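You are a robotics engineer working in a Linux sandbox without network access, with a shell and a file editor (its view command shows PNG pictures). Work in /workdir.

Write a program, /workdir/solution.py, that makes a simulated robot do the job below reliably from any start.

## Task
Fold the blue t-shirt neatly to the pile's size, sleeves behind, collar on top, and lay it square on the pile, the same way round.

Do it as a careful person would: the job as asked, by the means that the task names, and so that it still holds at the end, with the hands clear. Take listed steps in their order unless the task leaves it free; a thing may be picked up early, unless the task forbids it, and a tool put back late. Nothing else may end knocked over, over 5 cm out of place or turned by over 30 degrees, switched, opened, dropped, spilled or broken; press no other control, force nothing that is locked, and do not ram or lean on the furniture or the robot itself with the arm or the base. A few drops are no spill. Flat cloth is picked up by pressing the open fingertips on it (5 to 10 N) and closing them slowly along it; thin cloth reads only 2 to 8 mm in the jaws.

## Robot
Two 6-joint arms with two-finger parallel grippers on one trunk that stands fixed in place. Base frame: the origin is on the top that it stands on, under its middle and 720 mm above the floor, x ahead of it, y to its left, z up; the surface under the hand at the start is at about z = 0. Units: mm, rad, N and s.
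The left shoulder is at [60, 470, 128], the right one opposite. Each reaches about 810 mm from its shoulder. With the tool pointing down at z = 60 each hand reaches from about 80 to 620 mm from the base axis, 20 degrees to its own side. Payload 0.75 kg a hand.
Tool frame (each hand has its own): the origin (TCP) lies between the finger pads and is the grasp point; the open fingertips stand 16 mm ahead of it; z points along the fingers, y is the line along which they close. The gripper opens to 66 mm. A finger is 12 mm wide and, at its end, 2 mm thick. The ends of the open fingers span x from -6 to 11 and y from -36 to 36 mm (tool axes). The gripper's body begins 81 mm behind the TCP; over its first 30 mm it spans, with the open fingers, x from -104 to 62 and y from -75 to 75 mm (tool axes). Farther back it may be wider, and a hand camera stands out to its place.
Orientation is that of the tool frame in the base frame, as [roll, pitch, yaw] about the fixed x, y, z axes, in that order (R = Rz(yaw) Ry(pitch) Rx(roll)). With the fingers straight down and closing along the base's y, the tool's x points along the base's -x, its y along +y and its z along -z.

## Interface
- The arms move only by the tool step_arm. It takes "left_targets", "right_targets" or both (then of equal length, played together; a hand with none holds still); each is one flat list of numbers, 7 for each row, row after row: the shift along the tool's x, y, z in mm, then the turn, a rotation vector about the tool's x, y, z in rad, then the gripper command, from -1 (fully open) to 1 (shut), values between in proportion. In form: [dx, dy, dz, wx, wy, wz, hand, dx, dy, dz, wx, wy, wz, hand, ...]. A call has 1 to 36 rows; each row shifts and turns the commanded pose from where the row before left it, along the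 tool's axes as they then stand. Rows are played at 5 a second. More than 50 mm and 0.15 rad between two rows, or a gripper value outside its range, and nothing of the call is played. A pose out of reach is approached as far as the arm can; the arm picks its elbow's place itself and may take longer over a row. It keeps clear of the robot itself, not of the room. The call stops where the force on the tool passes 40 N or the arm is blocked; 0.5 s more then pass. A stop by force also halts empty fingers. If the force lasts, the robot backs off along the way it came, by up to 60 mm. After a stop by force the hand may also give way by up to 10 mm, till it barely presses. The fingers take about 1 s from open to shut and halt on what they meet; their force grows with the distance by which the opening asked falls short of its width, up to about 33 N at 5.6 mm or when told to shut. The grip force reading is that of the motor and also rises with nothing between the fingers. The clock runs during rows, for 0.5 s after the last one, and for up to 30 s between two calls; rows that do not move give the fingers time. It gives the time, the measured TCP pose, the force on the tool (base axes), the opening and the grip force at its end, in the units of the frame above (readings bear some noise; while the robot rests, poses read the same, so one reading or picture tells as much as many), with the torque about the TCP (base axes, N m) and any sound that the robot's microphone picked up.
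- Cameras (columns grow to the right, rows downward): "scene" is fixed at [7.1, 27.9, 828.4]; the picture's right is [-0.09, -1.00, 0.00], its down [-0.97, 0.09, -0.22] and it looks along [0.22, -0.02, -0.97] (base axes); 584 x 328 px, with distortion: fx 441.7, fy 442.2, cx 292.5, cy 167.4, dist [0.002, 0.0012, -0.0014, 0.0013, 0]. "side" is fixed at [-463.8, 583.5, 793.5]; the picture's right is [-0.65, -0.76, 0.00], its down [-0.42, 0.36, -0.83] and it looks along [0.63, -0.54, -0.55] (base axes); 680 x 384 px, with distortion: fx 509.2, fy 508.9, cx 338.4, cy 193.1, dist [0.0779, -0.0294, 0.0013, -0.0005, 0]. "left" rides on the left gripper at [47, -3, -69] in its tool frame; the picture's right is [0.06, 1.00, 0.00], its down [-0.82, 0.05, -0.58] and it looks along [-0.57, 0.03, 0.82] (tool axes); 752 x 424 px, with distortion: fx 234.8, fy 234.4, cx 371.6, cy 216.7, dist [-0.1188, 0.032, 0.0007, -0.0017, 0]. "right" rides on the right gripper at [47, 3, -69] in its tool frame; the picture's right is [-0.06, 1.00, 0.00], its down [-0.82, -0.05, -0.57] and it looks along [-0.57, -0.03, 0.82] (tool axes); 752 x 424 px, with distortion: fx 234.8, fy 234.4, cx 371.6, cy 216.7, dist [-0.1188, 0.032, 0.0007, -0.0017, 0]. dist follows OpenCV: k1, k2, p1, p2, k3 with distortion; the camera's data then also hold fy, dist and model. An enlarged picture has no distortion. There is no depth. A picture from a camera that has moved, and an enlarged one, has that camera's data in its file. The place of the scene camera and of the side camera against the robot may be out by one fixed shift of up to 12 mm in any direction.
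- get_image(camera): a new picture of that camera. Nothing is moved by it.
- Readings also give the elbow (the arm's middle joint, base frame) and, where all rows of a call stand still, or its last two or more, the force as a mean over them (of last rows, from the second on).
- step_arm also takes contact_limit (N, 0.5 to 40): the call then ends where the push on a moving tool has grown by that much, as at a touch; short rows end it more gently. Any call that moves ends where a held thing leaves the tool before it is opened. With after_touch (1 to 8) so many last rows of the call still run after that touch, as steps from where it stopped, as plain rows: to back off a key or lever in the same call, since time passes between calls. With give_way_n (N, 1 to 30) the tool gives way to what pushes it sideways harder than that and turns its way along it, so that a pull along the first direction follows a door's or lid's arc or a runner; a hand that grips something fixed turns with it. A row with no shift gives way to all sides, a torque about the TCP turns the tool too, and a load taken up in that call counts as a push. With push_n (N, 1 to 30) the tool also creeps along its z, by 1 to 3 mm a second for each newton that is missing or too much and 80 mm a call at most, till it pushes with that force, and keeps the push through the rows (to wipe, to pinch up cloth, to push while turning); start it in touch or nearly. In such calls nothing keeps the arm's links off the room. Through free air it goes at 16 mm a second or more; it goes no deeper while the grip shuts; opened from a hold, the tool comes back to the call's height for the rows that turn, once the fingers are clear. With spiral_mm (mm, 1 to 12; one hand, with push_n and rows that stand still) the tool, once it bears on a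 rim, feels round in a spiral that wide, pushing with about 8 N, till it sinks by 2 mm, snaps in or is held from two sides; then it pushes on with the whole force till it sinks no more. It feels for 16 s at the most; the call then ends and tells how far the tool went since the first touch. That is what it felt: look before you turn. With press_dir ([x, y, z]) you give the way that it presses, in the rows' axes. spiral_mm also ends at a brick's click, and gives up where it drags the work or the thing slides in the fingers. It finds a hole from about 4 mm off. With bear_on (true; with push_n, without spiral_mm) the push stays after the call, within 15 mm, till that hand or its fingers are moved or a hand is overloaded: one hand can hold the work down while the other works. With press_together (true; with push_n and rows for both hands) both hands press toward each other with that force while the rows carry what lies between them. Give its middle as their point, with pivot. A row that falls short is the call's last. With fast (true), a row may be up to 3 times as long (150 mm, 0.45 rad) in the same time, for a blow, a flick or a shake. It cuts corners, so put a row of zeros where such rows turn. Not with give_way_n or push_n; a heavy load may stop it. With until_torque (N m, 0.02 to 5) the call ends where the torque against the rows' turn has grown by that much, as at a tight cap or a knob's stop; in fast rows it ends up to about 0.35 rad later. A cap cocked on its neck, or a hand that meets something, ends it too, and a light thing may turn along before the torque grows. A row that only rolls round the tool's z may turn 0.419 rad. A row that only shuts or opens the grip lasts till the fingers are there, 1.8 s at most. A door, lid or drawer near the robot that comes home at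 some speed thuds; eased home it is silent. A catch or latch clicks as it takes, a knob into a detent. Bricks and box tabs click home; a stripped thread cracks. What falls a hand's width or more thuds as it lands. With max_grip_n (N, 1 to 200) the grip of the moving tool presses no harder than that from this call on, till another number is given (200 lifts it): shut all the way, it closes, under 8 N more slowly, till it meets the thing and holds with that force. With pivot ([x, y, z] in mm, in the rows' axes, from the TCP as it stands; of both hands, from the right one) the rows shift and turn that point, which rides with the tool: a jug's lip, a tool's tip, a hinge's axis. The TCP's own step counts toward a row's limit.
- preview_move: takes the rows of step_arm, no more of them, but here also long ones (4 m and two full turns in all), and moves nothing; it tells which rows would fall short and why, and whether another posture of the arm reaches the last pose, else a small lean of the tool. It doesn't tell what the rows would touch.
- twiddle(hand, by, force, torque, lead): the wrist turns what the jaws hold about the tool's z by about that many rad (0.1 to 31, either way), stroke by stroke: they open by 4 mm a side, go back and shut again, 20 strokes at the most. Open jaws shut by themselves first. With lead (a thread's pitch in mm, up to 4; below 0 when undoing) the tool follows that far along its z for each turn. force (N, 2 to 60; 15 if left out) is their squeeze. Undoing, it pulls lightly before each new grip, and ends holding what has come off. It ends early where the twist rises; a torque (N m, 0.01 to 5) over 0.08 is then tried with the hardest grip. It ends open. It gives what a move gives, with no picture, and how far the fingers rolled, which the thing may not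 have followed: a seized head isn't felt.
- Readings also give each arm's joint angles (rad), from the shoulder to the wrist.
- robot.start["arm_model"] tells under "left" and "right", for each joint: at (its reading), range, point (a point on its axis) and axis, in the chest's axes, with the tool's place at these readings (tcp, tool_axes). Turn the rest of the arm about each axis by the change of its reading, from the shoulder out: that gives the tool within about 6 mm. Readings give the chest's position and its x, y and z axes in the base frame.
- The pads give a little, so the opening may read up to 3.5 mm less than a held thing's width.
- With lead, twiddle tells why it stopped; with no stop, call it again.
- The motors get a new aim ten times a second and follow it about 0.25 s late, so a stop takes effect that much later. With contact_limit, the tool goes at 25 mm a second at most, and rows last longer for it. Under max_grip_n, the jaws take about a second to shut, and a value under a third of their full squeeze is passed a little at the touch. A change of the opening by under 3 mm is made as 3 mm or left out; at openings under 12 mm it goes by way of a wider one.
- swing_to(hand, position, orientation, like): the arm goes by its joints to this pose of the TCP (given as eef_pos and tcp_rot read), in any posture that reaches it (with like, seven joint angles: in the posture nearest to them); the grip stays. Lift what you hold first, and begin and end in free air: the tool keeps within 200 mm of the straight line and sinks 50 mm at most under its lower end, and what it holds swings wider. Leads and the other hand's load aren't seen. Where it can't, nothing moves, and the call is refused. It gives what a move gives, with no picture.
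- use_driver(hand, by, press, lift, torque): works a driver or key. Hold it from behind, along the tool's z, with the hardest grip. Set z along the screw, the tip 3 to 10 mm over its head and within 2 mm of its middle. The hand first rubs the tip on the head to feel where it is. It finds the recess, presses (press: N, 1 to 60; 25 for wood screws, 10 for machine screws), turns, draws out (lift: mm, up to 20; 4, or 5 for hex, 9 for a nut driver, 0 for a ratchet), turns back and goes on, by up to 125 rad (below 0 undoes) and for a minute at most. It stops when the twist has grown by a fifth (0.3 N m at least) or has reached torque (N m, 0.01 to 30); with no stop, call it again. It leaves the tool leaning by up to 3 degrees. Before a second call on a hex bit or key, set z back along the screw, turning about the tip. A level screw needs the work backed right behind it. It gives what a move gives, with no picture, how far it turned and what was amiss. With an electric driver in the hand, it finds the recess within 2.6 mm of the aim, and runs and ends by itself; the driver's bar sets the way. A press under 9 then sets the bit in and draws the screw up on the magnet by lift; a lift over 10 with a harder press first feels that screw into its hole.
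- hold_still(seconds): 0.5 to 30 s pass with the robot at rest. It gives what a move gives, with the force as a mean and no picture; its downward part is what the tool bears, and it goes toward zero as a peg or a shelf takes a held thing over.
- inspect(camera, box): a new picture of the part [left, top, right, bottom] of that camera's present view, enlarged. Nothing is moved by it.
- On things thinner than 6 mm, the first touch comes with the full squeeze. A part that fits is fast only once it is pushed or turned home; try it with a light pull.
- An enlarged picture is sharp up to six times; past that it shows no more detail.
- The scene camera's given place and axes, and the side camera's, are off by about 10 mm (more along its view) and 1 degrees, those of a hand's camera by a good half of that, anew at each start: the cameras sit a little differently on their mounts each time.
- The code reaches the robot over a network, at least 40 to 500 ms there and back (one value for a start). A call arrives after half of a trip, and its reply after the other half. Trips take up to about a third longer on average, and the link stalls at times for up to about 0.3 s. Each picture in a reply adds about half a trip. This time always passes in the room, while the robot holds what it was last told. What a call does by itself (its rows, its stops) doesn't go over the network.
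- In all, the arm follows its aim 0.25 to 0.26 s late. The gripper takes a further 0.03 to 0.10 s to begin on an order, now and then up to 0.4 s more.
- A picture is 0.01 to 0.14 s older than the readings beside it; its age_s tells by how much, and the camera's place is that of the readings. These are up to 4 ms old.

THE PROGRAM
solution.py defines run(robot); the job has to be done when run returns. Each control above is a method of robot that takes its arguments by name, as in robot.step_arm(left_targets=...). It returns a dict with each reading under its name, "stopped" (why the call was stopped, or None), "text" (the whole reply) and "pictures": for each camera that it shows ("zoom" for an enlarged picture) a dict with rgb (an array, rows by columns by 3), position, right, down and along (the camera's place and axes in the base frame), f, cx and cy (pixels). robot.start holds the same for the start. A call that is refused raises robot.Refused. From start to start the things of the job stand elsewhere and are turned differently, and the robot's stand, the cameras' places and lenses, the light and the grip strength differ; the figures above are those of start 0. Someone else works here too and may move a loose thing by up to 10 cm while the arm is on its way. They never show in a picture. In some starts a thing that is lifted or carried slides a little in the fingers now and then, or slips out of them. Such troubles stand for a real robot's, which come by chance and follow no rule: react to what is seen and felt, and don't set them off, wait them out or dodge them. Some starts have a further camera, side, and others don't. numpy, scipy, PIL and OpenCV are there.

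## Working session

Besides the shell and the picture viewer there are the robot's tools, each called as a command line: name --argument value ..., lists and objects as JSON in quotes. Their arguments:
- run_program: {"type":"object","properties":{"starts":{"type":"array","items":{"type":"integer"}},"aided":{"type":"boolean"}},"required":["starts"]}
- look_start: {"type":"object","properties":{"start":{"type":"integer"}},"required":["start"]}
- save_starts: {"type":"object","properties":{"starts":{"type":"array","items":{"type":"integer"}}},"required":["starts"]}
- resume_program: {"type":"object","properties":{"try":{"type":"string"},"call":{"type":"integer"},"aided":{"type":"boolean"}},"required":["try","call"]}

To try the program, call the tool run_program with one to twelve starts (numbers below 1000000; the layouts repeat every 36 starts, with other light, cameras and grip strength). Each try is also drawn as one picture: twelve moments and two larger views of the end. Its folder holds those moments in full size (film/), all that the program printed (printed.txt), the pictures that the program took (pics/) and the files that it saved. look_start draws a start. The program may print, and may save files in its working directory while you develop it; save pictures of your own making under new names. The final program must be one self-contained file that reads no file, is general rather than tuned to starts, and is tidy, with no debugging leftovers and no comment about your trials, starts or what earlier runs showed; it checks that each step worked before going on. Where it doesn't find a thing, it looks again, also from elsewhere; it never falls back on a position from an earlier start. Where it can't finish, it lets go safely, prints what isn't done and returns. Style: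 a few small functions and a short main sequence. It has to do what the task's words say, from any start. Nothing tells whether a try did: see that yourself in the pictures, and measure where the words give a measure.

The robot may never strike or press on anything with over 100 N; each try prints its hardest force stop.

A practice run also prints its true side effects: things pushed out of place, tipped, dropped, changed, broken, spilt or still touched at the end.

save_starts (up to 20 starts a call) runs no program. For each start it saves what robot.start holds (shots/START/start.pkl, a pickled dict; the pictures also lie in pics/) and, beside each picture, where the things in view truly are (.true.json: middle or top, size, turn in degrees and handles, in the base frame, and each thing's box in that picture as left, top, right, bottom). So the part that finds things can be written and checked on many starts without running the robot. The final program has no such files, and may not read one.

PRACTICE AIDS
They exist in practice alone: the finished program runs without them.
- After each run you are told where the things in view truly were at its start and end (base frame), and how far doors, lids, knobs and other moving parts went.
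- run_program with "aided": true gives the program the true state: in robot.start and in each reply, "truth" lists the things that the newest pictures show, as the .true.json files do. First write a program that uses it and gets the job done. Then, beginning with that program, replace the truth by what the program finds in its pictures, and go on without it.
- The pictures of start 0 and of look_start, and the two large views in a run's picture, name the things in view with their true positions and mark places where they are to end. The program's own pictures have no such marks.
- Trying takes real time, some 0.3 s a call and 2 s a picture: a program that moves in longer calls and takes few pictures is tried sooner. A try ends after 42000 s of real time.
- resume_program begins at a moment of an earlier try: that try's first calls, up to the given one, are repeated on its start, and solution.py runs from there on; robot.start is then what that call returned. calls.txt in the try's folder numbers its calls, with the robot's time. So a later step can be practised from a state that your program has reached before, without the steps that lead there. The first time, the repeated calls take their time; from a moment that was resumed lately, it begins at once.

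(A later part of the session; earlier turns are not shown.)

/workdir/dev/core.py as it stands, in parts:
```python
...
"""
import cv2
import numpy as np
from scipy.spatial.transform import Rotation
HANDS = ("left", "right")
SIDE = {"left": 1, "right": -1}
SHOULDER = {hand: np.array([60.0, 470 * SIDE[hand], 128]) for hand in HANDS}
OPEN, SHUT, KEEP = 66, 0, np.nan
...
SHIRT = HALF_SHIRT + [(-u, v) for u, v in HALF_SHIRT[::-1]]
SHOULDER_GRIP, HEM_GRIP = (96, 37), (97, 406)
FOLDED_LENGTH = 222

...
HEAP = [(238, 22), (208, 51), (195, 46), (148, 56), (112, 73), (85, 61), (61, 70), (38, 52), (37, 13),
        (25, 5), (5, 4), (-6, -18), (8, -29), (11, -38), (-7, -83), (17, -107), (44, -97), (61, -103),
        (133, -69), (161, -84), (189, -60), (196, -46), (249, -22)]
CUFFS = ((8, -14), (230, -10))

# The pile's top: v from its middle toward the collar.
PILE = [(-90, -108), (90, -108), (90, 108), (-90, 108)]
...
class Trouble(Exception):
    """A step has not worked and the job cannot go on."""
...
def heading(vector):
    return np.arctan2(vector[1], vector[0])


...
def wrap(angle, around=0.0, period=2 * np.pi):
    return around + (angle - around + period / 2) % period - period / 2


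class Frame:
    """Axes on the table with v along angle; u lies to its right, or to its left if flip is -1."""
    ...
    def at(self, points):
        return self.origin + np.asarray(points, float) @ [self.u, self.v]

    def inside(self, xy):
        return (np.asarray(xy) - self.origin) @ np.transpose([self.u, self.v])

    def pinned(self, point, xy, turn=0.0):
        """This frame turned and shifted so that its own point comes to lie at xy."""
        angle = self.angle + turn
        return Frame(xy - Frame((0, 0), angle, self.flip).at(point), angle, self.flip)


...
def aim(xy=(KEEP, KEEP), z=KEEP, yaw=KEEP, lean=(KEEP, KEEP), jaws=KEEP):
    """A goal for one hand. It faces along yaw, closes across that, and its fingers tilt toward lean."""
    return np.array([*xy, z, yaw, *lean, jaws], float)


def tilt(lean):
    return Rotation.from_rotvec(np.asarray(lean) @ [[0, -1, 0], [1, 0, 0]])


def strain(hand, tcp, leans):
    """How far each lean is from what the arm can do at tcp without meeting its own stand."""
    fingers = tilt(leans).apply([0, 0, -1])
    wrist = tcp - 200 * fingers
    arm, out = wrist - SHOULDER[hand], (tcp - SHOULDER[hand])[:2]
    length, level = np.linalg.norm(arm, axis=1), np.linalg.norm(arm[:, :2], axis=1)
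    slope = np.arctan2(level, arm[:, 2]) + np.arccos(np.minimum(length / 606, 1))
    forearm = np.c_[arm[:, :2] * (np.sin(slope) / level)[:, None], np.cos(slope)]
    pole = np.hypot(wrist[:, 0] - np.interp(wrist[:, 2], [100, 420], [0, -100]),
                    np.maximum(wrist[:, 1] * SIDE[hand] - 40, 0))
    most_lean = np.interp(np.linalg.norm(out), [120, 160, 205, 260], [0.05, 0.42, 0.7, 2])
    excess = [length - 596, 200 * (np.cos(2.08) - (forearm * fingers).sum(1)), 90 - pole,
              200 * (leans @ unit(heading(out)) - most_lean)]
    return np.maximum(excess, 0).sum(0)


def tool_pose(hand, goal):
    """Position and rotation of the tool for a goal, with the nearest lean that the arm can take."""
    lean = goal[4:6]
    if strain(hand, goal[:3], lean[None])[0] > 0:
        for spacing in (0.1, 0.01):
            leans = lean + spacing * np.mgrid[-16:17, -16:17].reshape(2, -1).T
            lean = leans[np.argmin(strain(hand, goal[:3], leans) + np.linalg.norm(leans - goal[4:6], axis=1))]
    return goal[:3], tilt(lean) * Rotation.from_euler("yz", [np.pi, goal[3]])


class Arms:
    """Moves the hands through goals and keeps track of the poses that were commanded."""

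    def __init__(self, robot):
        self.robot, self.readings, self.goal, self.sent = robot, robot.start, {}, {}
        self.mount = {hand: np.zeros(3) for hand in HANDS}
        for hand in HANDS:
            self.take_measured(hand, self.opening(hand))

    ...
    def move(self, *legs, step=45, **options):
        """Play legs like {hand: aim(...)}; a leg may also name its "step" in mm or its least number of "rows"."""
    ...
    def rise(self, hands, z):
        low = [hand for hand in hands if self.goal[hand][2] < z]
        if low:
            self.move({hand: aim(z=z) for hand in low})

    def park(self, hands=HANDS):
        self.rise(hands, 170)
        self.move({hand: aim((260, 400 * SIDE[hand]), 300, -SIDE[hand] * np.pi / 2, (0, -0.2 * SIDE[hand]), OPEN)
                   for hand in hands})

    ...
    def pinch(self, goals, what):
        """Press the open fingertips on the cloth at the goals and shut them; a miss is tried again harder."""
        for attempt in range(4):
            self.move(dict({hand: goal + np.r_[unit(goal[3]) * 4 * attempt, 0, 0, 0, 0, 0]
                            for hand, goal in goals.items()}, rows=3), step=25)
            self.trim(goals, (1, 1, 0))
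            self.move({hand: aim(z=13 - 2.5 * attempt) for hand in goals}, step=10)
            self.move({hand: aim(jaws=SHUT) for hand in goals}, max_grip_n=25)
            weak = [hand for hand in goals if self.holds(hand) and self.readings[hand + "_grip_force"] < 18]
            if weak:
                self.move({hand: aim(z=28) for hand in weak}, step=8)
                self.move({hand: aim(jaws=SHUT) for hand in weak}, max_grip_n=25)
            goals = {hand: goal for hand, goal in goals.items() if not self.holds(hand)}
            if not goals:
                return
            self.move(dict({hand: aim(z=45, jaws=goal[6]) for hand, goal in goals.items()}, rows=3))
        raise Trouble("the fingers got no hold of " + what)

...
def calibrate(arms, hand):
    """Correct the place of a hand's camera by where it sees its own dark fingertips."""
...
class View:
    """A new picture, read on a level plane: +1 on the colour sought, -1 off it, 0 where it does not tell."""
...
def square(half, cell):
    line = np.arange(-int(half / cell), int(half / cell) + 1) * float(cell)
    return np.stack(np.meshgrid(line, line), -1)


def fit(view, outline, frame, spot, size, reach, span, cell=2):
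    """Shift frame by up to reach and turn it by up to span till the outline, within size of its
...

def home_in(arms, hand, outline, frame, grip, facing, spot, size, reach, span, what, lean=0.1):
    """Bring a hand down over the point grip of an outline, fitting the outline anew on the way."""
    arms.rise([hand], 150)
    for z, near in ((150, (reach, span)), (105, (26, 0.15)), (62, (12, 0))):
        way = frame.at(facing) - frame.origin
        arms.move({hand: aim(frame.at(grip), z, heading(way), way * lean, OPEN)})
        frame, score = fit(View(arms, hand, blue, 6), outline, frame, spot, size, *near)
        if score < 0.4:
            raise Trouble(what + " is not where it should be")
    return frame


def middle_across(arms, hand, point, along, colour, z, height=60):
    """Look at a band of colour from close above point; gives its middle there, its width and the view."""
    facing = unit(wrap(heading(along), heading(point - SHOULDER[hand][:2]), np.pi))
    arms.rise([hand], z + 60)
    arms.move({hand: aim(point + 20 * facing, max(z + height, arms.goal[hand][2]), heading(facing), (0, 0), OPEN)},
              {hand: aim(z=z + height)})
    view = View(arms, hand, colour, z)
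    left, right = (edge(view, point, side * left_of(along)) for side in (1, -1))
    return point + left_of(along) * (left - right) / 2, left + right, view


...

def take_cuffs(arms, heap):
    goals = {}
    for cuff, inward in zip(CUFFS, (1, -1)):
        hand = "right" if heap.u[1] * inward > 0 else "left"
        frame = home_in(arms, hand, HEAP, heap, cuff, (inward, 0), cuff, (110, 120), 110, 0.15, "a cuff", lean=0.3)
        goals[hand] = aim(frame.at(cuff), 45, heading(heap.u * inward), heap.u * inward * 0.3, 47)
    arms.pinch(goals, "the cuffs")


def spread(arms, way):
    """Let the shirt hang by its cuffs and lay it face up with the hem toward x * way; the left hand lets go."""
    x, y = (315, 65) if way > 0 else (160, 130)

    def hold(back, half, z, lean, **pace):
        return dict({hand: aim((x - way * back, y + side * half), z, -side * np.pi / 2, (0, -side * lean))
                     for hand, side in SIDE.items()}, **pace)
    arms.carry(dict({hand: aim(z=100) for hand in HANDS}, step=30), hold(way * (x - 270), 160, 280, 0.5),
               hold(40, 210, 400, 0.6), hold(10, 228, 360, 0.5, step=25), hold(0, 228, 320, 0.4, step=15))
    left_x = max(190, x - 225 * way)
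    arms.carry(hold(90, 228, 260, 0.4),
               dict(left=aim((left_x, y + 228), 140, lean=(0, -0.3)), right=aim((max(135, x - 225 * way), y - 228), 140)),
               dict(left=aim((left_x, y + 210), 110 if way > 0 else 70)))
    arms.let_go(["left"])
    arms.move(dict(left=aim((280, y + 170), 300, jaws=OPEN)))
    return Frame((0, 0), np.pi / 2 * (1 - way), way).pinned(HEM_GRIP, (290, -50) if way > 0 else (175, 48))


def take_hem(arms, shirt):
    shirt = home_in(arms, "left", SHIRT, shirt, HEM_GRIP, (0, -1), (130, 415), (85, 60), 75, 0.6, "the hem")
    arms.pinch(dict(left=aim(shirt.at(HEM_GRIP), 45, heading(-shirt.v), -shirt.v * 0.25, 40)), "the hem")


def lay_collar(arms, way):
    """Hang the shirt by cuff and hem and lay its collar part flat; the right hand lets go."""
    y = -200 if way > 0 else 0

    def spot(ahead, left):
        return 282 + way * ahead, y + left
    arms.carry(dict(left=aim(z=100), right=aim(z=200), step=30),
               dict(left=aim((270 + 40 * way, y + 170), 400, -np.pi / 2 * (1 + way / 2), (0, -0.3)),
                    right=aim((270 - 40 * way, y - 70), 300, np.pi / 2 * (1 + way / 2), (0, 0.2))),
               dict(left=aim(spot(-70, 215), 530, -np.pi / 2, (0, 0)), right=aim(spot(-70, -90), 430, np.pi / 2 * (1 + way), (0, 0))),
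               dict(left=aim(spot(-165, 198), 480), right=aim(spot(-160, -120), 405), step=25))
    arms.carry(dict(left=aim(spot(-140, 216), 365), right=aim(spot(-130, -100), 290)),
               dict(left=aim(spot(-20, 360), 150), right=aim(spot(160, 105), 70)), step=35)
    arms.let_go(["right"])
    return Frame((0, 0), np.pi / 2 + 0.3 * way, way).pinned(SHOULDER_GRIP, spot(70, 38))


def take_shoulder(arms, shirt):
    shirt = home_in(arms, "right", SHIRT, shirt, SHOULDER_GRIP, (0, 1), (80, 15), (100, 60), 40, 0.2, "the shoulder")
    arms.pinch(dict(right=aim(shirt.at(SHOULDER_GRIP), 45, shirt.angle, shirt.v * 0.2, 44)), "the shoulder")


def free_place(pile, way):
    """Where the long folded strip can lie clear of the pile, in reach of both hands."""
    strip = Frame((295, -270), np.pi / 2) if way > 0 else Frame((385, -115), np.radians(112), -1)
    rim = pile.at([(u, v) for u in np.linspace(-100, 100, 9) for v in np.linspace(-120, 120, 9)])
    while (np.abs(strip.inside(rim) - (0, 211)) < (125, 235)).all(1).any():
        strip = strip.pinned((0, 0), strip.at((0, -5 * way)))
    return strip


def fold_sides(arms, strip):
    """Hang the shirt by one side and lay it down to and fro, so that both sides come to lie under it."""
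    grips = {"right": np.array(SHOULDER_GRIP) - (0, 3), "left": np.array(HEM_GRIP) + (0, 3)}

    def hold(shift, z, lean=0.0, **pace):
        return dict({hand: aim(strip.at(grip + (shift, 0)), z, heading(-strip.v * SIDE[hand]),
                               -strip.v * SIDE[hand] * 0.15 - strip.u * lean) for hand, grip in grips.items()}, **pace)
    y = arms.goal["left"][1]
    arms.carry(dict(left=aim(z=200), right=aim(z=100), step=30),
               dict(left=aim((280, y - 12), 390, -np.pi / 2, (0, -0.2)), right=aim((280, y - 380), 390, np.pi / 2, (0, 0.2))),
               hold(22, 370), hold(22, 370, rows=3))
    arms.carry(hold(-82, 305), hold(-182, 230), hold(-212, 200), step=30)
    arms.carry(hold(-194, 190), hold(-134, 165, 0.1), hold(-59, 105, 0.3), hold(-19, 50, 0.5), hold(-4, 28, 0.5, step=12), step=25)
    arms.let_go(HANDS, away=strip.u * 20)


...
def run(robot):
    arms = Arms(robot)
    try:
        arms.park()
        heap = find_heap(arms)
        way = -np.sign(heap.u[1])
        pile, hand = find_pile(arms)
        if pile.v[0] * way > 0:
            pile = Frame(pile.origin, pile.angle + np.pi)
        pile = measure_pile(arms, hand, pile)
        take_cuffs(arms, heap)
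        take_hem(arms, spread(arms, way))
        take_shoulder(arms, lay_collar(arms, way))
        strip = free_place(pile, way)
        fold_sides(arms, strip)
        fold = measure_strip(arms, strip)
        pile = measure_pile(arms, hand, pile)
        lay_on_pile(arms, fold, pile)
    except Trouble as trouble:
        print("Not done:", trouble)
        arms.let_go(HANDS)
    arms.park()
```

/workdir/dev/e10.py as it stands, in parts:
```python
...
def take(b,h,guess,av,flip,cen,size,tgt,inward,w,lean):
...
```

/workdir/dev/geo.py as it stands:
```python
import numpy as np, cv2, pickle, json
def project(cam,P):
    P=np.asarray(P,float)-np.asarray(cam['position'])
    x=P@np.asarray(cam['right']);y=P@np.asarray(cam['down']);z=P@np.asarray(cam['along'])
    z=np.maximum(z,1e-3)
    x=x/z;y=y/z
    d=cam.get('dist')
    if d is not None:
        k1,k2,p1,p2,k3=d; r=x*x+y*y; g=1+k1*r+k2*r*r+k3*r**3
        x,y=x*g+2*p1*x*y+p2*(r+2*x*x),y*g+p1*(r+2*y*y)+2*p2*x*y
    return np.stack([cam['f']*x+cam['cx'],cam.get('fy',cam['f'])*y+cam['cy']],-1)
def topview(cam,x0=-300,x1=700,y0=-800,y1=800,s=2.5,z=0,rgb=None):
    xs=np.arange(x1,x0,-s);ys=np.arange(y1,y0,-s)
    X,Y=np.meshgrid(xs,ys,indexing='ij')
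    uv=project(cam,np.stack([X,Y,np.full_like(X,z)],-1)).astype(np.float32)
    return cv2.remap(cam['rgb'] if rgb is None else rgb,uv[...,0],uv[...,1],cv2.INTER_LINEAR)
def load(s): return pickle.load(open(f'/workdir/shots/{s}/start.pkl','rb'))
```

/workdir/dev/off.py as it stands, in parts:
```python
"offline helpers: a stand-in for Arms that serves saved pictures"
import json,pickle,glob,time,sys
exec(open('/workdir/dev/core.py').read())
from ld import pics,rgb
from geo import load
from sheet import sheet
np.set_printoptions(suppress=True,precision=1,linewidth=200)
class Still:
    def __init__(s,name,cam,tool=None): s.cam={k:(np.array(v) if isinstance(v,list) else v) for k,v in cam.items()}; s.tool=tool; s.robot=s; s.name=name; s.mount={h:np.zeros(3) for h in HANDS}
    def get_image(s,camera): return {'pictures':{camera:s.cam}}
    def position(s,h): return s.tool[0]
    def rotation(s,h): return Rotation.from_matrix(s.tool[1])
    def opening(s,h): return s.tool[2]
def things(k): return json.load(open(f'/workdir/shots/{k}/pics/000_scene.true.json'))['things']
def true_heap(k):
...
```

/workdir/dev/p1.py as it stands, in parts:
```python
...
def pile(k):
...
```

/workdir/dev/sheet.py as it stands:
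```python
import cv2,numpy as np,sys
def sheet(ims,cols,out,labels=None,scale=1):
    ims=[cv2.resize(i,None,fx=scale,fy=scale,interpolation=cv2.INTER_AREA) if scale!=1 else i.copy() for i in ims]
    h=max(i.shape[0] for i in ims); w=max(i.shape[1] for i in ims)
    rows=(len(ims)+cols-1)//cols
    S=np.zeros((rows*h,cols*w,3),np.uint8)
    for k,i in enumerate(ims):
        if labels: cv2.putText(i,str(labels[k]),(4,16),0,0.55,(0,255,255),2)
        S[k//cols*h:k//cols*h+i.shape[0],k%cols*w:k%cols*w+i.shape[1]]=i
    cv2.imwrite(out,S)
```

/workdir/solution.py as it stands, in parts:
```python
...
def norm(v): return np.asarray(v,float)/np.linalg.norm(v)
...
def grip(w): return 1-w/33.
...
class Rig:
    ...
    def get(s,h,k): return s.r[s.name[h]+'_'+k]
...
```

```bash
cd /workdir/dev; python3 - <<'E'
s=open('core.py').read()
s=s.replace('''import cv2
import numpy''','''from collections import namedtuple

import cv2
import numpy''')
s=s.replace('''SHOULDER_GRIP, HEM_GRIP = (96, 37), (97, 406)
''','')
s=s.replace('''CUFFS = ((8, -14), (230, -10))
''','''
# A place to pinch: its point on an outline, the way that the hand faces there, the hand's lean and opening,
# the part of the outline (middle, half size) by which it is found, and how far (mm, rad) it may be from a guess.
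Grip = namedtuple("Grip", "name outline point facing lean jaws spot size doubt z")
CUFFS = (Grip("the first cuff", HEAP, (8, -14), (1, 0), 0.3, 50, (8, -14), (90, 100), (110, 0.15), 18),
         Grip("the second cuff", HEAP, (230, -10), (-1, 0), 0.3, 44, (230, -10), (90, 100), (110, 0.15), 8))
HEM = Grip("the hem", SHIRT, (97, 406), (0, -1), 0.25, 40, (130, 415), (85, 60), (75, 0.6), 5)
SHOULDER = Grip("the shoulder", SHIRT, (96, 37), (0, 1), 0.2, 44, (80, 15), (100, 60), (36, 0.2), 6)
''')
s=s.replace('SHOULDER = {hand','ARM_ROOT = {hand').replace('SHOULDER[hand]','ARM_ROOT[hand]')
s=s.replace('SHOULDER_GRIP','SHOULDER.point').replace('HEM_GRIP','HEM.point')
a=s.index('def home_in'); b=s.index('def middle_across')
s=s[:a]+'''def home_in(arms, hand, grip, frame):
    """Bring a hand down over a grip, fitting its outline anew on the way; gives the goal for the pinch."""
    arms.rise([hand], 150)
    for z, doubt in ((150, grip.doubt), (105, (26, 0.15)), (62, (12, 0))):
        facing = frame.at(grip.facing) - frame.origin
        arms.move({hand: aim(frame.at(grip.point), z, heading(facing), facing * grip.lean, OPEN)})
        frame, score = fit(View(arms, hand, blue, grip.z), grip.outline, frame, grip.spot, grip.size, *doubt)
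        if score < 0.4:
            raise Trouble(grip.name + " was not found")
    return aim(frame.at(grip.point), 45, heading(facing), facing * grip.lean, grip.jaws)


'''+s[b:]
a=s.index('def take_cuffs'); b=s.index('def spread')
s=s[:a]+'''def take(arms, frame, **grips):
    goals = {hand: home_in(arms, hand, grip, frame) for hand, grip in grips.items()}
    arms.pinch(goals, " and ".join(grip.name for grip in grips.values()))


'''+s[b:]
a=s.index('def take_hem'); b=s.index('def lay_collar'); s=s[:a]+s[b:]
a=s.index('def take_shoulder'); b=s.index('def free_place'); s=s[:a]+s[b:]
s=s.replace('''        take_cuffs(arms, heap)
        take_hem(arms, spread(arms, way))
        take_shoulder(arms, lay_collar(arms, way))
''','''        take(arms, heap, left=CUFFS[int(way < 0)], right=CUFFS[int(way > 0)])
        take(arms, spread(arms, way), left=HEM)
        take(arms, lay_collar(arms, way), right=SHOULDER)
''')
s=s.replace('''        arms.park()
        heap''','''        arms.park()
        for hand in HANDS:
            calibrate(arms, hand)
        heap''')
s=s.replace("    y = -200 if way > 0 else 0\n","    y, cuff = (-200, (180, 120)) if way > 0 else (0, (160, 105))\n").replace("right=aim(spot(160, 105), 70)","right=aim(spot(*cuff), 70)").replace("spot(70, 38))","spot(80, 44))")
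open('core.py','w').write(s)
E
cat > spy.py <<'E'


# ======================= dev only =======================
import sys as _sys, time as _time, pickle as _pickle, traceback as _tb
np.set_printoptions(suppress=True,precision=1,linewidth=200)
_LOG=open('log.txt','w'); _REC=[]; _G={}
def print(*a):
    _LOG.write(' '.join(map(str,a))+'\n'); _LOG.flush()
_BODY=np.array([[x,y,z] for x in np.linspace(-104,62,6) for y in np.linspace(-75,75,5) for z in(-81,-111)]+[[x,y,z] for x in(47,85) for y in(-22,22) for z in(-55,-100)]+[[x,y,z] for x in(-30,30) for y in(-30,30) for z in(-160,-200,-230)]+[[0,y,z] for y in(-36,36) for z in(-40,16)])
_W={}
def _where():
    f=_sys._getframe(2); n=[]
    while f and f.f_code.co_name not in('run','_run'):
        if f.f_code.co_name not in('move','carry','picture','__init__','<dictcomp>','<listcomp>','_w','<lambda>'): n.append(f.f_code.co_name)
        f=f.f_back
    return '.'.join(n[::-1])
def _warn(tag,poses):
    P={h:p+R.apply(_BODY) for h,(p,R) in poses.items()}; d={'hands':np.linalg.norm(P['left'][:,None]-P['right'],axis=2).min()-30}
    for h,Q in P.items():
        x=np.interp(Q[:,2],[100,420],[0,-100]); d['pole'+h[0]]=(np.hypot(Q[:,0]-x,Q[:,1])-np.where(Q[:,2]<105,48,22)).min()-20
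        d['window'+h[0]]=570-Q[:,0].max(); d['base'+h[0]]=np.linalg.norm((Q-ARM_ROOT[h])[:,:2],axis=1).min()-70
    for k,v in d.items():
        if v<_W.get((tag,k),0): _W[tag,k]=v
class Spy:
    def __init__(s,robot): s.r=robot; s.start=robot.start; s.Refused=robot.Refused; s.truth=robot.start.get('truth'); s.n=0; s.dry=type(robot).__name__=='Fake'
    def step_arm(s,**a):
        tag=_where(); t0=_time.time(); A=_G['arms']; r=s.r.step_arm(**a); s.n+=1
        print('%d %s wall %.0f clock %s %s'%(s.n,tag,_time.time()-t0,r.get('clock'),r['stopped'] or ''))
        for h in HANDS:
            if h+'_targets' in a:
                R=Rotation.from_euler('xyz',r[h+'_tcp_rot']); M=R.as_matrix()
                print('    %s cmd %s off %s rot %s tilt %.0f cross %.0f F %s w %.1f gf %.0f'%(h[0],A.sent[h][0].round(),r[h+'_eef_pos']-A.sent[h][0],np.degrees((R*A.sent[h][1].inv()).as_rotvec()),np.degrees(np.arccos(np.clip(-M[2,2],-1,1))),np.degrees(np.arcsin(M[2,1])),r[h+'_force'],r[h+'_gripper_width'],r[h+'_grip_force']))
        x=[e for e in r['text'].split('chest axes')[1].split('\n')[1:] if e.strip()]+[e for e in r['text'].split('clock')[0].split('\n') if e.strip() and not s.dry]
        if x and x!=_G.get('x'): print('    TEXT',' '.join(x)[:400])
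        _G['x']=x; _REC.append((tag,{k:v for k,v in r.items() if k not in('text','pictures')},dict(A.goal)))
        return r
    def get_image(s,camera):
        r=s.r.get_image(camera=camera); s.n+=1
        if r.get('truth'): s.truth=r['truth']
        _REC.append(('pic '+camera,{k:v for k,v in r['pictures'][camera].items() if k!='rgb'},r.get('truth'),_where())); return r
    def __getattr__(s,k): return getattr(s.r,k)
def _shirt():
    T=[t for t in _G['spy'].truth or [] if 'blue' in t['name']]; return T[0] if T else None
def _pile():
    T=sorted([t for t in _G['spy'].truth or [] if 'folded' in t['name']],key=lambda t:-t['centre'][2])
    if T and T[0]['centre'][2]>25: _G['pile']=Frame(T[0]['centre'][:2],np.radians(T[0]['yaw']+90))
    return _G.get('pile')
def _tell(tag,F=None,cams=('scene',)):
    for c in cams:
        if c!='side' or c in _G['spy'].start['pictures']: _G['spy'].get_image(camera=c)
    t=_shirt()
    if t: print('  TRUTH',tag,[[*(F.inside(p[:2]) if F else np.array(p[:2])).round().astype(int).tolist(),int(p[2])] for p in(*t['own_corners'],t['neck'])],'top',t['top_z'],'corners',[(F.inside(p[:2]) if F else np.array(p[:2])).round().astype(int).tolist() for p in t['corners']])
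def _hook(name,after=None,before=None,cls=None):
    f=getattr(cls,name) if cls else globals()[name]
    def _w(*a,**k):
        if before: before(*a,**k)
        r=f(*a,**k); q=after(r,*a,**k) if after else None
        return r if q is None else q
    setattr(cls,name,_w) if cls else globals().__setitem__(name,_w)
def _fit(r,view,outline,frame,spot,*a):
    print('    FIT %.2f moved'%r[1],frame.inside(r[0].at(spot))-spot,'turn %.0f'%np.degrees(r[0].angle-frame.angle)); _REC.append(('fit',r[0].origin,r[0].angle,r[0].flip,r[1])); _G['frame']=r[0]
    if _G['spy'].dry and a[1]<150: return frame,1
def _pilecheck(tag,F):
    P=_pile()
    if P: print('  PILE',tag,P.inside(F.origin),'turn %.1f'%np.degrees(wrap(F.angle-P.angle)))
    _REC.append(('pile',F.origin,F.angle))
    if _G['spy'].dry: return P
_plan=Arms.plan
def _plan2(s,leg,hands,step):
    tag=_where().replace('._plan2','')
    for row in _plan(s,leg,hands,step): _warn(tag,row[1]); yield row
Arms.plan=_plan2
_hook('__init__',lambda r,s,robot:_G.__setitem__('arms',s),cls=Arms)
_hook('fit',_fit)
_hook('calibrate',lambda r,a,h:print('  MOUNT',h,a.mount[h]))
_hook('find_pile',lambda r,a:(_pilecheck('rough',r[0]),r[1]) if _G['spy'].dry else _pilecheck('rough',r[0]))
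_hook('measure_pile',lambda r,*a:_pilecheck('near',r))
_hook('find_end',lambda r,a,h,tip,out,*k:print('    END moved',Frame(tip,heading(out)).inside(r[0]),'width',r[1]) or ((tip,180) if _G['spy'].dry or _G.get('ghost') and k[0] is blue else None))
_hook('middle_across',lambda r,a,h,p,al,col,*k:(p,180,r[2]) if _G['spy'].dry or _G.get('ghost') and col is blue else None)
_hook('free_place',lambda r,*a:print('  STRIP at',r.origin))
_run=run
def run(robot):
    _G['spy']=s=Spy(robot); t0=_time.time(); _pile()
    try: _setup(s); _run(s); _finish(s)
    except Exception: print('CRASH',_tb.format_exc())
    print('WARN',' '.join('%s/%s:%d'%(*k,v) for k,v in _W.items() if v<-10)); print('total wall %.0f'%(_time.time()-t0)); _pickle.dump(_REC,open('log.pkl','wb'))
def _finish(s): pass
E
cat > ghost.py <<'E'
def _setup(s):
    _G['ghost']=True; Arms.holds=lambda a,h:True
    def pinch(a,goals,what):
        T=_shirt()
        if T and 'cuff' in what:
            A,B=np.array(T['own_corners'][2:])[:,:2]; H=Frame(A,heading(B-A)+np.pi/2); print('  CUFFS',*[min((H.inside(g[:2])-c.point for c in CUFFS),key=np.linalg.norm) for g in sorted(goals.values(),key=lambda g:H.inside(g[:2])[0])])
        _G['floor']=105; a.move({h:np.r_[g[:6],SHUT] for h,g in goals.items()})
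    Arms.pinch=pinch
    tp=tool_pose
    def floor(h,g):
        g=g.copy()
        if np.abs(_G['P'].inside(g[:2])).max()>125 if 'P' in _G else True: g[2]=max(g[2],_G.get('floor',0))
        return tp(h,g)
    globals()['tool_pose']=floor
    _hook('fit',lambda r,v,o,f,*a:(f,1) if o is SHIRT else None)
    _hook('measure_pile',lambda r,*a:_G.__setitem__('P',r))
def _finish(s):
    a=_G['arms']; _G['floor']=0
    for z,opt in((9,{}),(20,dict(push_n=4))):
        a.move({h:aim((290,480*SIDE[h]),100,0,(0.2,0),44) for h in HANDS},{h:aim(z=45) for h in HANDS}); a.move({h:aim(z=z) for h in HANDS},step=10)
        try:
            if opt: a.move(dict({h:aim() for h in HANDS},rows=6),**opt); print(a.readings['text'])
            a.move({h:aim(jaws=SHUT) for h in HANDS},max_grip_n=25); a.move({h:aim(z=28) for h in HANDS},step=8); a.move({h:aim(jaws=SHUT) for h in HANDS},max_grip_n=25)
        except Exception as e: print('ERR',e)
        a.move({h:aim(z=100) for h in HANDS})
E
cat > dry.sh <<'E'
for k in "$@"; do python3 fake.py $k; echo $k $(grep -E "STRIP|CRASH|Not done" /tmp/log.txt) clock $(grep clock /tmp/log.txt | tail -1 | cut -d' ' -f6) cross $(grep -A2 "lay_on_pile.pinch" /tmp/log.txt | grep -o "cross [-0-9]*" | tail -2 | cut -d' ' -f2) $(grep WARN /tmp/log.txt); done
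E
cat core.py spy.py ghost.py > ../solution.py; bash dry.sh 0 4; tail -5 /tmp/log.txt
```

```text
0 STRIP at [360.7 -54.7] clock 126.0 cross 0 -0 WARN spread/basel:-42
4 STRIP at [ 295. -340.] clock 132.4 cross -4 0 WARN take.home_in/hands:-22 take.pinch/hands:-14 lay_collar/baser:-11 lay_on_pile/hands:-14 lay_on_pile/basel:-40 lay_on_pile/poler:-19 lay_on_pile.trim/basel:-36 lay_on_pile.trim/poler:-18
100 _finish wall 0 clock 132.4 
    l cmd [290. 480. 100.] off [-0. -0.  0.] rot [-0. -0.  0.] tilt 11 cross -0 F [0.3, -0.3, -0.3] w 3.0 gf 25
    r cmd [ 290. -480.  100.] off [-0. -0.  0.] rot [-0.  0. -0.] tilt 11 cross -0 F [0.5, -0.2, -0.3] w 3.0 gf 25
WARN take.home_in/hands:-22 take.pinch/hands:-14 lay_collar/baser:-11 lay_on_pile/hands:-14 lay_on_pile/basel:-40 lay_on_pile/poler:-19 lay_on_pile.trim/basel:-36 lay_on_pile.trim/poler:-18
total wall 2
```

```bash
cd /workdir/dev; bash dry.sh $(seq 0 35) | sed 's/lay_on_pile/L/g; s/take.home_in/H/g; s/measure_/m/g; s/middle_across/ma/g; s/find_end/fe/g' | cut -c1-260
```

```text
0 STRIP at [360.7 -54.7] clock 126.0 cross 0 -0 WARN spread/basel:-42
1 STRIP at [358.8 -50.1] clock 126.6 cross 0 0 WARN spread/basel:-42 L/baser:-10 L.let_go/baser:-16 park.rise/baser:-16 park/baser:-16
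2 STRIP at [371.9 -82.5] clock 127.2 cross 0 0 WARN spread/basel:-42 L/baser:-40 L.let_go/baser:-45 park.rise/baser:-45 park/baser:-42
3 STRIP at [ 385. -115.] clock 128.2 cross 0 -0 WARN spread/basel:-42 L/baser:-32 L.let_go/baser:-32 park.rise/baser:-32 park/baser:-44
4 STRIP at [ 295. -340.] clock 132.4 cross -4 0 WARN H/hands:-22 take.pinch/hands:-14 lay_collar/baser:-11 L/hands:-14 L/basel:-40 L/poler:-19 L.trim/basel:-36 L.trim/poler:-18
5 STRIP at [ 295. -375.] clock 128.7 cross -14 -0 WARN H/polel:-36 H/hands:-22 take.pinch/hands:-14 lay_collar/baser:-11 L/hands:-18 L/basel:-44 L.trim/hands:-18 L.trim/basel:-34
6 STRIP at [364.4 -64. ] clock 127.2 cross 0 0 WARN spread/basel:-42 L/baser:-40 L.let_go/baser:-35 park.rise/baser:-29 park/baser:-45
7 STRIP at [ 379.4 -101.1] clock 126.8 cross 0 -0 WARN spread/basel:-42 L.let_go/baser:-18 park.rise/baser:-18 park/baser:-17
8 STRIP at [358.8 -50.1] clock 126.6 cross 0 0 WARN spread/basel:-42 L.let_go/baser:-12 park.rise/baser:-12 park/baser:-13
9 STRIP at [ 295. -365.] clock 127.8 cross -11 -0 WARN H/hands:-22 take.pinch/hands:-14 lay_collar/baser:-11 L/hands:-14 L/basel:-26 L/poler:-35 L.trim/basel:-26 L.trim/poler:-35
10 STRIP at [ 295. -290.] clock 127.6 cross -0 -0 WARN H/hands:-22 take.pinch/hands:-14 lay_collar/baser:-11 L/hands:-14 L/basel:-44 L.trim/basel:-36
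11 STRIP at [ 295. -305.] clock 136.0 cross -0 -0 WARN H/hands:-22 take.pinch/hands:-14 lay_collar/baser:-11 L/hands:-14 L/basel:-38 L.let_go/basel:-28 park.rise/basel:-20 park/basel:-18
12 STRIP at [370. -77.9] clock 137.6 cross 0 0 WARN spread/basel:-42 L/baser:-36 L/polel:-31 L.let_go/polel:-31 park/baser:-27
13 STRIP at [326.9 28.7] clock 134.4 cross -0 16 WARN spread/basel:-42 fold_sides/basel:-59 fold_sides.let_go/basel:-50 mstrip.fe.ma/basel:-48 mstrip.park.rise/basel:-45 mstrip.park/basel:-45 park/polel:-13
14 STRIP at [347.5 -22.3] clock 127.0 cross -0 3 WARN spread/basel:-42 fold_sides/basel:-14 L/baser:-41 L.let_go/hands:-13 L.let_go/baser:-41 park.rise/baser:-35 park/baser:-44 park/polel:-22
15 STRIP at [373.8 -87.2] clock 128.6 cross 0 0 WARN spread/basel:-42 L/baser:-36 L.let_go/baser:-28 park.rise/baser:-24 park/baser:-45
16 STRIP at [371.9 -82.5] clock 136.4 cross 0 0 WARN spread/basel:-42 L/baser:-34 L.let_go/baser:-34 park.rise/baser:-29 park/baser:-34
17 STRIP at [353.2 -36.2] clock 126.2 cross 0 1 WARN spread/basel:-42 L.let_go/baser:-13 park.rise/baser:-13 park/baser:-10
18 STRIP at [ 295. -375.] clock 137.4 cross -14 -0 WARN H/hands:-22 take.pinch/hands:-14 lay_collar/baser:-11 L/hands:-11
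19 STRIP at [ 381.3 -105.7] clock 149.4 cross 0 -0 WARN spread/basel:-42 L/baser:-42 park/baser:-28
20 STRIP at [ 295. -275.] clock 129.0 cross 0 -0 WARN H/hands:-22 take.pinch/hands:-14 lay_collar/baser:-11 L/hands:-14 L/basel:-38 L.trim/basel:-35
21 STRIP at [373.8 -87.2] clock 132.0 cross 0 -0 WARN spread/basel:-42 L/baser:-27 L.let_go/baser:-26 park.rise/baser:-21 park/baser:-25
22 STRIP at [353.2 -36.2] clock 126.8 cross 0 1 WARN spread/basel:-42 L/baser:-32 L.let_go/baser:-28 park.rise/baser:-23 park/baser:-43 park/polel:-20
23 STRIP at [ 385. -115.] clock 132.8 cross 0 0 WARN spread/basel:-42 L/baser:-40 L/polel:-53 L.let_go/polel:-53 park.rise/polel:-31 park/polel:-37 park/baser:-37
24 STRIP at [366.3 -68.6] clock 127.8 cross -0 0 WARN spread/basel:-42 L/baser:-38 L/polel:-22 L.let_go/polel:-22 L.let_go/baser:-38 park.rise/baser:-38 park/polel:-32 park/baser:-45
25 STRIP at [ 385. -115.] clock 135.4 cross 0 -0 WARN spread/basel:-42 L/baser:-15 L.let_go/baser:-22 park.rise/baser:-22 park/baser:-20
26 STRIP at [ 295. -380.] clock 128.2 cross -16 -0 WARN H/hands:-22 take.pinch/hands:-14 lay_collar/baser:-11 L/basel:-35 L.trim/basel:-35
27 STRIP at [ 295. -335.] clock 128.8 cross -3 -0 WARN H/hands:-22 take.pinch/hands:-14 lay_collar/baser:-11 L/hands:-14 L/basel:-30 L.trim/basel:-27
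28 STRIP at [ 295. -330.] clock 125.9 cross -2 -0 WARN H/hands:-22 take.pinch/hands:-14 lay_collar/baser:-11 L/hands:-14 L/basel:-18 L.trim/basel:-13
29 STRIP at [ 295. -305.] clock 131.4 cross -0 -0 WARN H/hands:-22 take.pinch/hands:-14 lay_collar/baser:-11 L/hands:-14 L/basel:-39 L.trim/basel:-26
30 STRIP at [ 295. -340.] clock 126.5 cross -4 -0 WARN H/hands:-22 take.pinch/hands:-14 lay_collar/baser:-11 L/hands:-14 L/basel:-42 L.trim/basel:-31
31 STRIP at [ 295. -320.] clock 127.2 cross -0 -0 WARN H/hands:-22 take.pinch/hands:-14 lay_collar/baser:-11 L/hands:-14 L/basel:-40 L/poler:-14 L.trim/basel:-18 L.trim/poler:-14
32 STRIP at [ 295. -385.] clock 128.1 cross -17 -0 WARN H/hands:-22 take.pinch/hands:-14 lay_collar/baser:-11 L/basel:-38 L/poler:-31 L.trim/basel:-36 L.trim/poler:-21
33 CRASH Traceback (most recent call last): clock 3.1 cross WARN
34 STRIP at [332.6 14.8] clock 143.0 cross 0 13 WARN spread/basel:-42 fold_sides/basel:-44 fold_sides.let_go/basel:-40 mstrip.fe.ma/basel:-35 mstrip.park.rise/basel:-31 mstrip.park/basel:-31 L/polel:-38 L.let_go/polel:-38 L.let_go/baser:-13 park.rise/baser:-13
35 STRIP at [355. -40.8] clock 127.0 cross 0 0 WARN spread/basel:-42solution.py:308: RuntimeWarning: invalid value encountered in cast
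  cv2.fillPoly(self.evidence, [np.int32(tip + finger)], 0)
solution.py:308: RuntimeWarning: invalid value encountered in cast
  cv2.fillPoly(self.evidence, [np.int32(tip + finger)], 0)
solution.py:308: RuntimeWarning: invalid value encountered in cast
  cv2.fillPoly(self.evidence, [np.int32(tip + finger)], 0)
solution.py:308: RuntimeWarning: invalid value encountered in cast
  cv2.fillPoly(self.evidence, [np.int32(tip + finger)], 0)
solution.py:308: RuntimeWarning: invalid value encountered in cast
  cv2.fillPoly(self.evidence, [np.int32(tip + finger)], 0)
solution.py:308: RuntimeWarning: invalid value encountered in cast
  cv2.fillPoly(self.evidence, [np.int32(tip + finger)], 0)
solution.py:308: RuntimeWarning: invalid value encountered in cast
  cv2.fillPoly(self.evidence, [np.int32(tip + finger)], 0)
solution.py:308: RuntimeWarning: invalid value encountered in cast
  cv2.fillPoly(self.evidence, [np.int32(tip + finger)], 0)
solution.py:308: RuntimeWarning: invalid value encountered in cast
  cv2.fillPoly(self.evidence, [np.int32(tip + finger)], 0)
solution.py:308: RuntimeWarning: invalid value encountered in cast
  cv2.fillPoly(self.evidence, [np.int32(tip + finger)], 0)
solution.py:308: RuntimeWarning: invalid value encountered in cast
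  cv2.fillPoly(self.evidence, [np.int32(tip + finger)], 0)
solution.py:308: RuntimeWarning: invalid value encountered in cast
  cv2.fillPoly(self.evidence, [np.int32(tip + finger)], 0)
solution.py:308: RuntimeWarning: invalid value encountered in cast
  cv2.fillPoly(self.evidence, [np.int32(tip + finger)], 0)
solution.py:308: RuntimeWarning: invalid value encountered in cast
  cv2.fillPoly(self.evidence, [np.int32(tip + finger)], 0)
solution.py:308: RuntimeWarning: invalid value encountered in cast
  cv2.fillPoly(self.evidence, [np.int32(tip + finger)], 0)
solution.py:308: RuntimeWarning: invalid value encountered in cast
  cv2.fillPoly(self.evidence, [np.int32(tip + finger)], 0)
solution.py:308: RuntimeWarning: invalid value encountered in cast
  cv2.fillPoly(self.evidence, [np.int32(tip + finger)], 0)
solution.py:308: RuntimeWarning: invalid value encountered in cast
  cv2.fillPoly(self.evidence, [np.int32(tip + finger)], 0)
solution.py:308: RuntimeWarning: invalid value encountered in cast
  cv2.fillPoly(self.evidence, [np.int32(tip + finger)], 0)
solution.py:308: RuntimeWarning: invalid value encountered in cast
  cv2.fillPoly(self.evidence, [np.int32(tip + finger)], 0)
solution.py:308: RuntimeWarning: invalid value encountered in cast
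  cv2.fillPoly(self.evidence, [np.int32(tip + finger)], 0)
solution.py:308: RuntimeWarning: invalid value encountered in cast
  cv2.fillPoly(self.evidence, [np.int32(tip + finger)], 0)
solution.py:308: RuntimeWarning: invalid value encountered in cast
  cv2.fillPoly(self.evidence, [np.int32(tip + finger)], 0)
solution.py:308: RuntimeWarning: invalid value encountered in cast
  cv2.fillPoly(self.evidence, [np.int32(tip + finger)], 0)
solution.py:308: RuntimeWarning: invalid value encountered in cast
  cv2.fillPoly(self.evidence, [np.int32(tip + finger)], 0)
solution.py:308: RuntimeWarning: invalid value encountered in cast
  cv2.fillPoly(self.evidence, [np.int32(tip + finger)], 0)
```

```bash
cd /workdir/dev; python3 - <<'E'
s=open('core.py').read()
a=s.index('def free_place'); b=s.index('def fold_sides')
s=s[:a]+'''def free_place(pile, way):
    """Where the long folded strip can lie clear of the pile, in reach of both hands."""
    angle, middle, shift = (1.47, (287, -50), (0, -1)) if way > 0 else (2.1, (290, 55), (0.3, 1))
    rim = pile.at(square(1, 0.2).reshape(-1, 2) * (95, 112))
    for distance in range(0, 200, 5):
        strip = Frame((0, 0), angle, way).pinned((0, 211), middle + distance * np.array(shift))
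        if (np.abs(strip.inside(rim) - (0, 211)) > (120, 223)).any(1).all():
            return strip
    raise Trouble("there is no room beside the pile")


'''+s[b:]
a=s.index('def tool_pose'); b=s.index('class Arms')
s=s[:a]+'''def nearest_lean(hand, goal):
    """The goal's lean, or the nearest one that the arm can take."""
    lean = goal[4:6]
    if strain(hand, goal[:3], lean[None])[0] > 0:
        for spacing in (0.1, 0.01):
            leans = lean + spacing * np.mgrid[-16:17, -16:17].reshape(2, -1).T
            lean = leans[np.argmin(strain(hand, goal[:3], leans) + np.linalg.norm(leans - goal[4:6], axis=1))]
    return lean


def tool_pose(hand, goal):
    return goal[:3], tilt(nearest_lean(hand, goal)) * Rotation.from_euler("yz", [np.pi, goal[3]])


def levelled(hand, goal):
    """The goal turned so that the hand faces the way it has to lean, which keeps both fingertips level."""
    lean = nearest_lean(hand, goal)
    return aim(goal[:2], goal[2], heading(lean), lean, goal[6])


'''+s[b:]
s=s.replace('''        for attempt in range(4):
''','''        goals = {hand: levelled(hand, goal) for hand, goal in goals.items()}
        for attempt in range(4):
''')
open('core.py','w').write(s)
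s=open('spy.py').read()
s=s.replace("def _finish(s): pass","def _finish(s): pass\n_cal=calibrate\ndef calibrate(a,h):\n    if not _G['spy'].dry: _cal(a,h)")
open('spy.py','w').write(s)
s=open('ghost.py').read()
s=s.replace("a.move({h:np.r_[g[:6],SHUT] for h,g in goals.items()})","L={h:levelled(h,g) for h,g in goals.items()}; print('  LEVEL',what,[int(np.degrees(wrap(L[h][3]-goals[h][3]))) for h in L]); a.move({h:np.r_[g[:6],SHUT] for h,g in L.items()})")
open('ghost.py','w').write(s)
E
cat > dry.sh <<'E'
for k in "$@"; do python3 fake.py $k; echo $k $(grep -E "STRIP|CRASH|Not done" /tmp/log.txt) $(grep LEVEL /tmp/log.txt | grep -o "\[.*") $(grep WARN /tmp/log.txt | tr ' ' '\n' | grep -E "$PAT"); done
E
cat core.py spy.py ghost.py > ../solution.py; PAT="fold_s|window|strip" bash dry.sh $(seq 0 32) 34 35 | cut -c1-200
```

```text
0 STRIP at [422. -42.1] [0, 0] [0] [0] [0, 0]
1 STRIP at [408.5 -87.1] [0, 0] [0] [0] [0, 0]
2 STRIP at [411.5 -77.1] [0, 0] [0] [0] [0, 0]
3 STRIP at [ 396.5 -127.1] [0, 0] [0] [0] [0, 0]
4 STRIP at [ 265.8 -329.9] [0, 0] [4] [0] [0, 0]
5 STRIP at [ 265.8 -364.9] [0, 0] [4] [0] [-7, 0]
6 STRIP at [405.5 -97.1] [0, 0] [0] [0] [0, 0]
7 STRIP at [407. -92.1] [0, 0] [0] [0] [0, 0]
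8 STRIP at [ 404. -102.1] [0, 0] [0] [0] [0, 0]
9 STRIP at [ 265.8 -354.9] [0, 0] [4] [0] [-2, 0]
10 STRIP at [ 265.8 -269.9] [0, 0] [4] [0] [0, 0]
11 STRIP at [ 265.8 -289.9] [0, 0] [4] [0] [0, 0]
12 STRIP at [ 399.5 -117.1] [0, 0] [0] [0] [0, 0]
13 STRIP at [411.5 -77.1] [0, 0] [0] [0] [0, 0]
14 STRIP at [ 398. -122.1] [0, 0] [0] [0] [0, 0]
15 STRIP at [405.5 -97.1] [0, 0] [0] [0] [0, 0]
16 STRIP at [405.5 -97.1] [0, 0] [0] [0] [0, 0]
17 STRIP at [ 402.5 -107.1] [0, 0] [0] [0] [0, 0]
18 STRIP at [ 265.8 -359.9] [0, 0] [4] [0] [-3, 0]
19 STRIP at [ 398. -122.1] [0, 0] [0] [0] [0, 0]
20 STRIP at [ 265.8 -259.9] [0, 0] [4] [0] [0, 0]
21 STRIP at [405.5 -97.1] [0, 0] [0] [0] [0, 0]
22 STRIP at [ 404. -102.1] [0, 0] [0] [0] [0, 0]
23 STRIP at [ 396.5 -127.1] [0, 0] [0] [0] [0, 0]
24 STRIP at [ 396.5 -127.1] [0, 0] [0] [0] [0, 0]
25 STRIP at [ 396.5 -127.1] [0, 0] [0] [0] [0, 0]
26 STRIP at [ 265.8 -359.9] [0, 0] [4] [0] [-3, 0]
27 STRIP at [ 265.8 -329.9] [0, 0] [4] [0] [0, 0]
28 STRIP at [ 265.8 -304.9] [0, 0] [4] [0] [0, 0]
29 STRIP at [ 265.8 -284.9] [0, 0] [4] [0] [0, 0]
30 STRIP at [ 265.8 -319.9] [0, 0] [4] [0] [0, 0]
31 STRIP at [ 265.8 -309.9] [0, 0] [4] [0] [0, 0]
32 STRIP at [ 265.8 -369.9] [0, 0] [4] [0] [-8, 0]
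34 STRIP at [422. -42.1] [0, 0] [0] [0] [0, 0]
35 STRIP at [408.5 -87.1] [0, 0] [0] [0] [0, 0]solution.py:319: RuntimeWarning: invalid value encountered in cast
  cv2.fillPoly(self.evidence, [np.int32(tip + finger)], 0)
solution.py:319: RuntimeWarning: invalid value encountered in cast
  cv2.fillPoly(self.evidence, [np.int32(tip + finger)], 0)
solution.py:319: RuntimeWarning: invalid value encountered in cast
  cv2.fillPoly(self.evidence, [np.int32(tip + finger)], 0)
solution.py:319: RuntimeWarning: invalid value encountered in cast
  cv2.fillPoly(self.evidence, [np.int32(tip + finger)], 0)
solution.py:319: RuntimeWarning: invalid value encountered in cast
  cv2.fillPoly(self.evidence, [np.int32(tip + finger)], 0)
solution.py:319: RuntimeWarning: invalid value encountered in cast
  cv2.fillPoly(self.evidence, [np.int32(tip + finger)], 0)
solution.py:319: RuntimeWarning: invalid value encountered in cast
  cv2.fillPoly(self.evidence, [np.int32(tip + finger)], 0)
solution.py:319: RuntimeWarning: invalid value encountered in cast
  cv2.fillPoly(self.evidence, [np.int32(tip + finger)], 0)
solution.py:319: RuntimeWarning: invalid value encountered in cast
  cv2.fillPoly(self.evidence, [np.int32(tip + finger)], 0)
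solution.py:319: RuntimeWarning: invalid value encountered in cast
  cv2.fillPoly(self.evidence, [np.int32(tip + finger)], 0)
solution.py:319: RuntimeWarning: invalid value encountered in cast
  cv2.fillPoly(self.evidence, [np.int32(tip + finger)], 0)
solution.py:319: RuntimeWarning: invalid value encountered in cast
  cv2.fillPoly(self.evidence, [np.int32(tip + finger)], 0)
solution.py:319: RuntimeWarning: invalid value encountered in cast
  cv2.fillPoly(self.evidence, [np.int32(tip + finger)], 0)
solution.py:319: RuntimeWarning: invalid value encountered in cast
  cv2.fillPoly(self.evidence, [np.int32(tip + finger)], 0)
solution.py:319: RuntimeWarning: invalid value encountered in cast
  cv2.fillPoly(self.evidence, [np.int32(tip + finger)], 0)
solution.py:319: RuntimeWarning: invalid value encountered in cast
  cv2.fillPoly(self.evidence, [np.int32(tip + finger)], 0)
solution.py:319: RuntimeWarning: invalid value encountered in cast
  cv2.fillPoly(self.evidence, [np.int32(tip + finger)], 0)
solution.py:319: RuntimeWarning: invalid value encountered in cast
  cv2.fillPoly(self.evidence, [np.int32(tip + finger)], 0)
solution.py:319: RuntimeWarning: invalid value encountered in cast
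  cv2.fillPoly(self.evidence, [np.int32(tip + finger)], 0)
solution.py:319: RuntimeWarning: invalid value encountered in cast
  cv2.fillPoly(self.evidence, [np.int32(tip + finger)], 0)
solution.py:319: RuntimeWarning: invalid value encountered in cast
  cv2.fillPoly(self.evidence, [np.int32(tip + finger)], 0)
solution.py:319: RuntimeWarning: invalid value encountered in cast
  cv2.fillPoly(self.evidence, [np.int32(tip + finger)], 0)
solution.py:319: RuntimeWarning: invalid value encountered in cast
  cv2.fillPoly(self.evidence, [np.int32(tip + finger)], 0)
solution.py:319: RuntimeWarning: invalid value encountered in cast
  cv2.fillPoly(self.evidence, [np.int32(tip + finger)], 0)
solution.py:319: RuntimeWarning: invalid value encountered in cast
  cv2.fillPoly(self.evidence, [np.int32(tip + finger)], 0)
solution.py:319: RuntimeWarning: invalid value encountered in cast
  cv2.fillPoly(self.evidence, [np.int32(tip + finger)], 0)
```

```bash
cd /workdir/dev; sed -i 's/python3 fake.py \$k;/python3 fake.py $k 2>\/dev\/null;/' dry.sh
```

```text
(no output)
```

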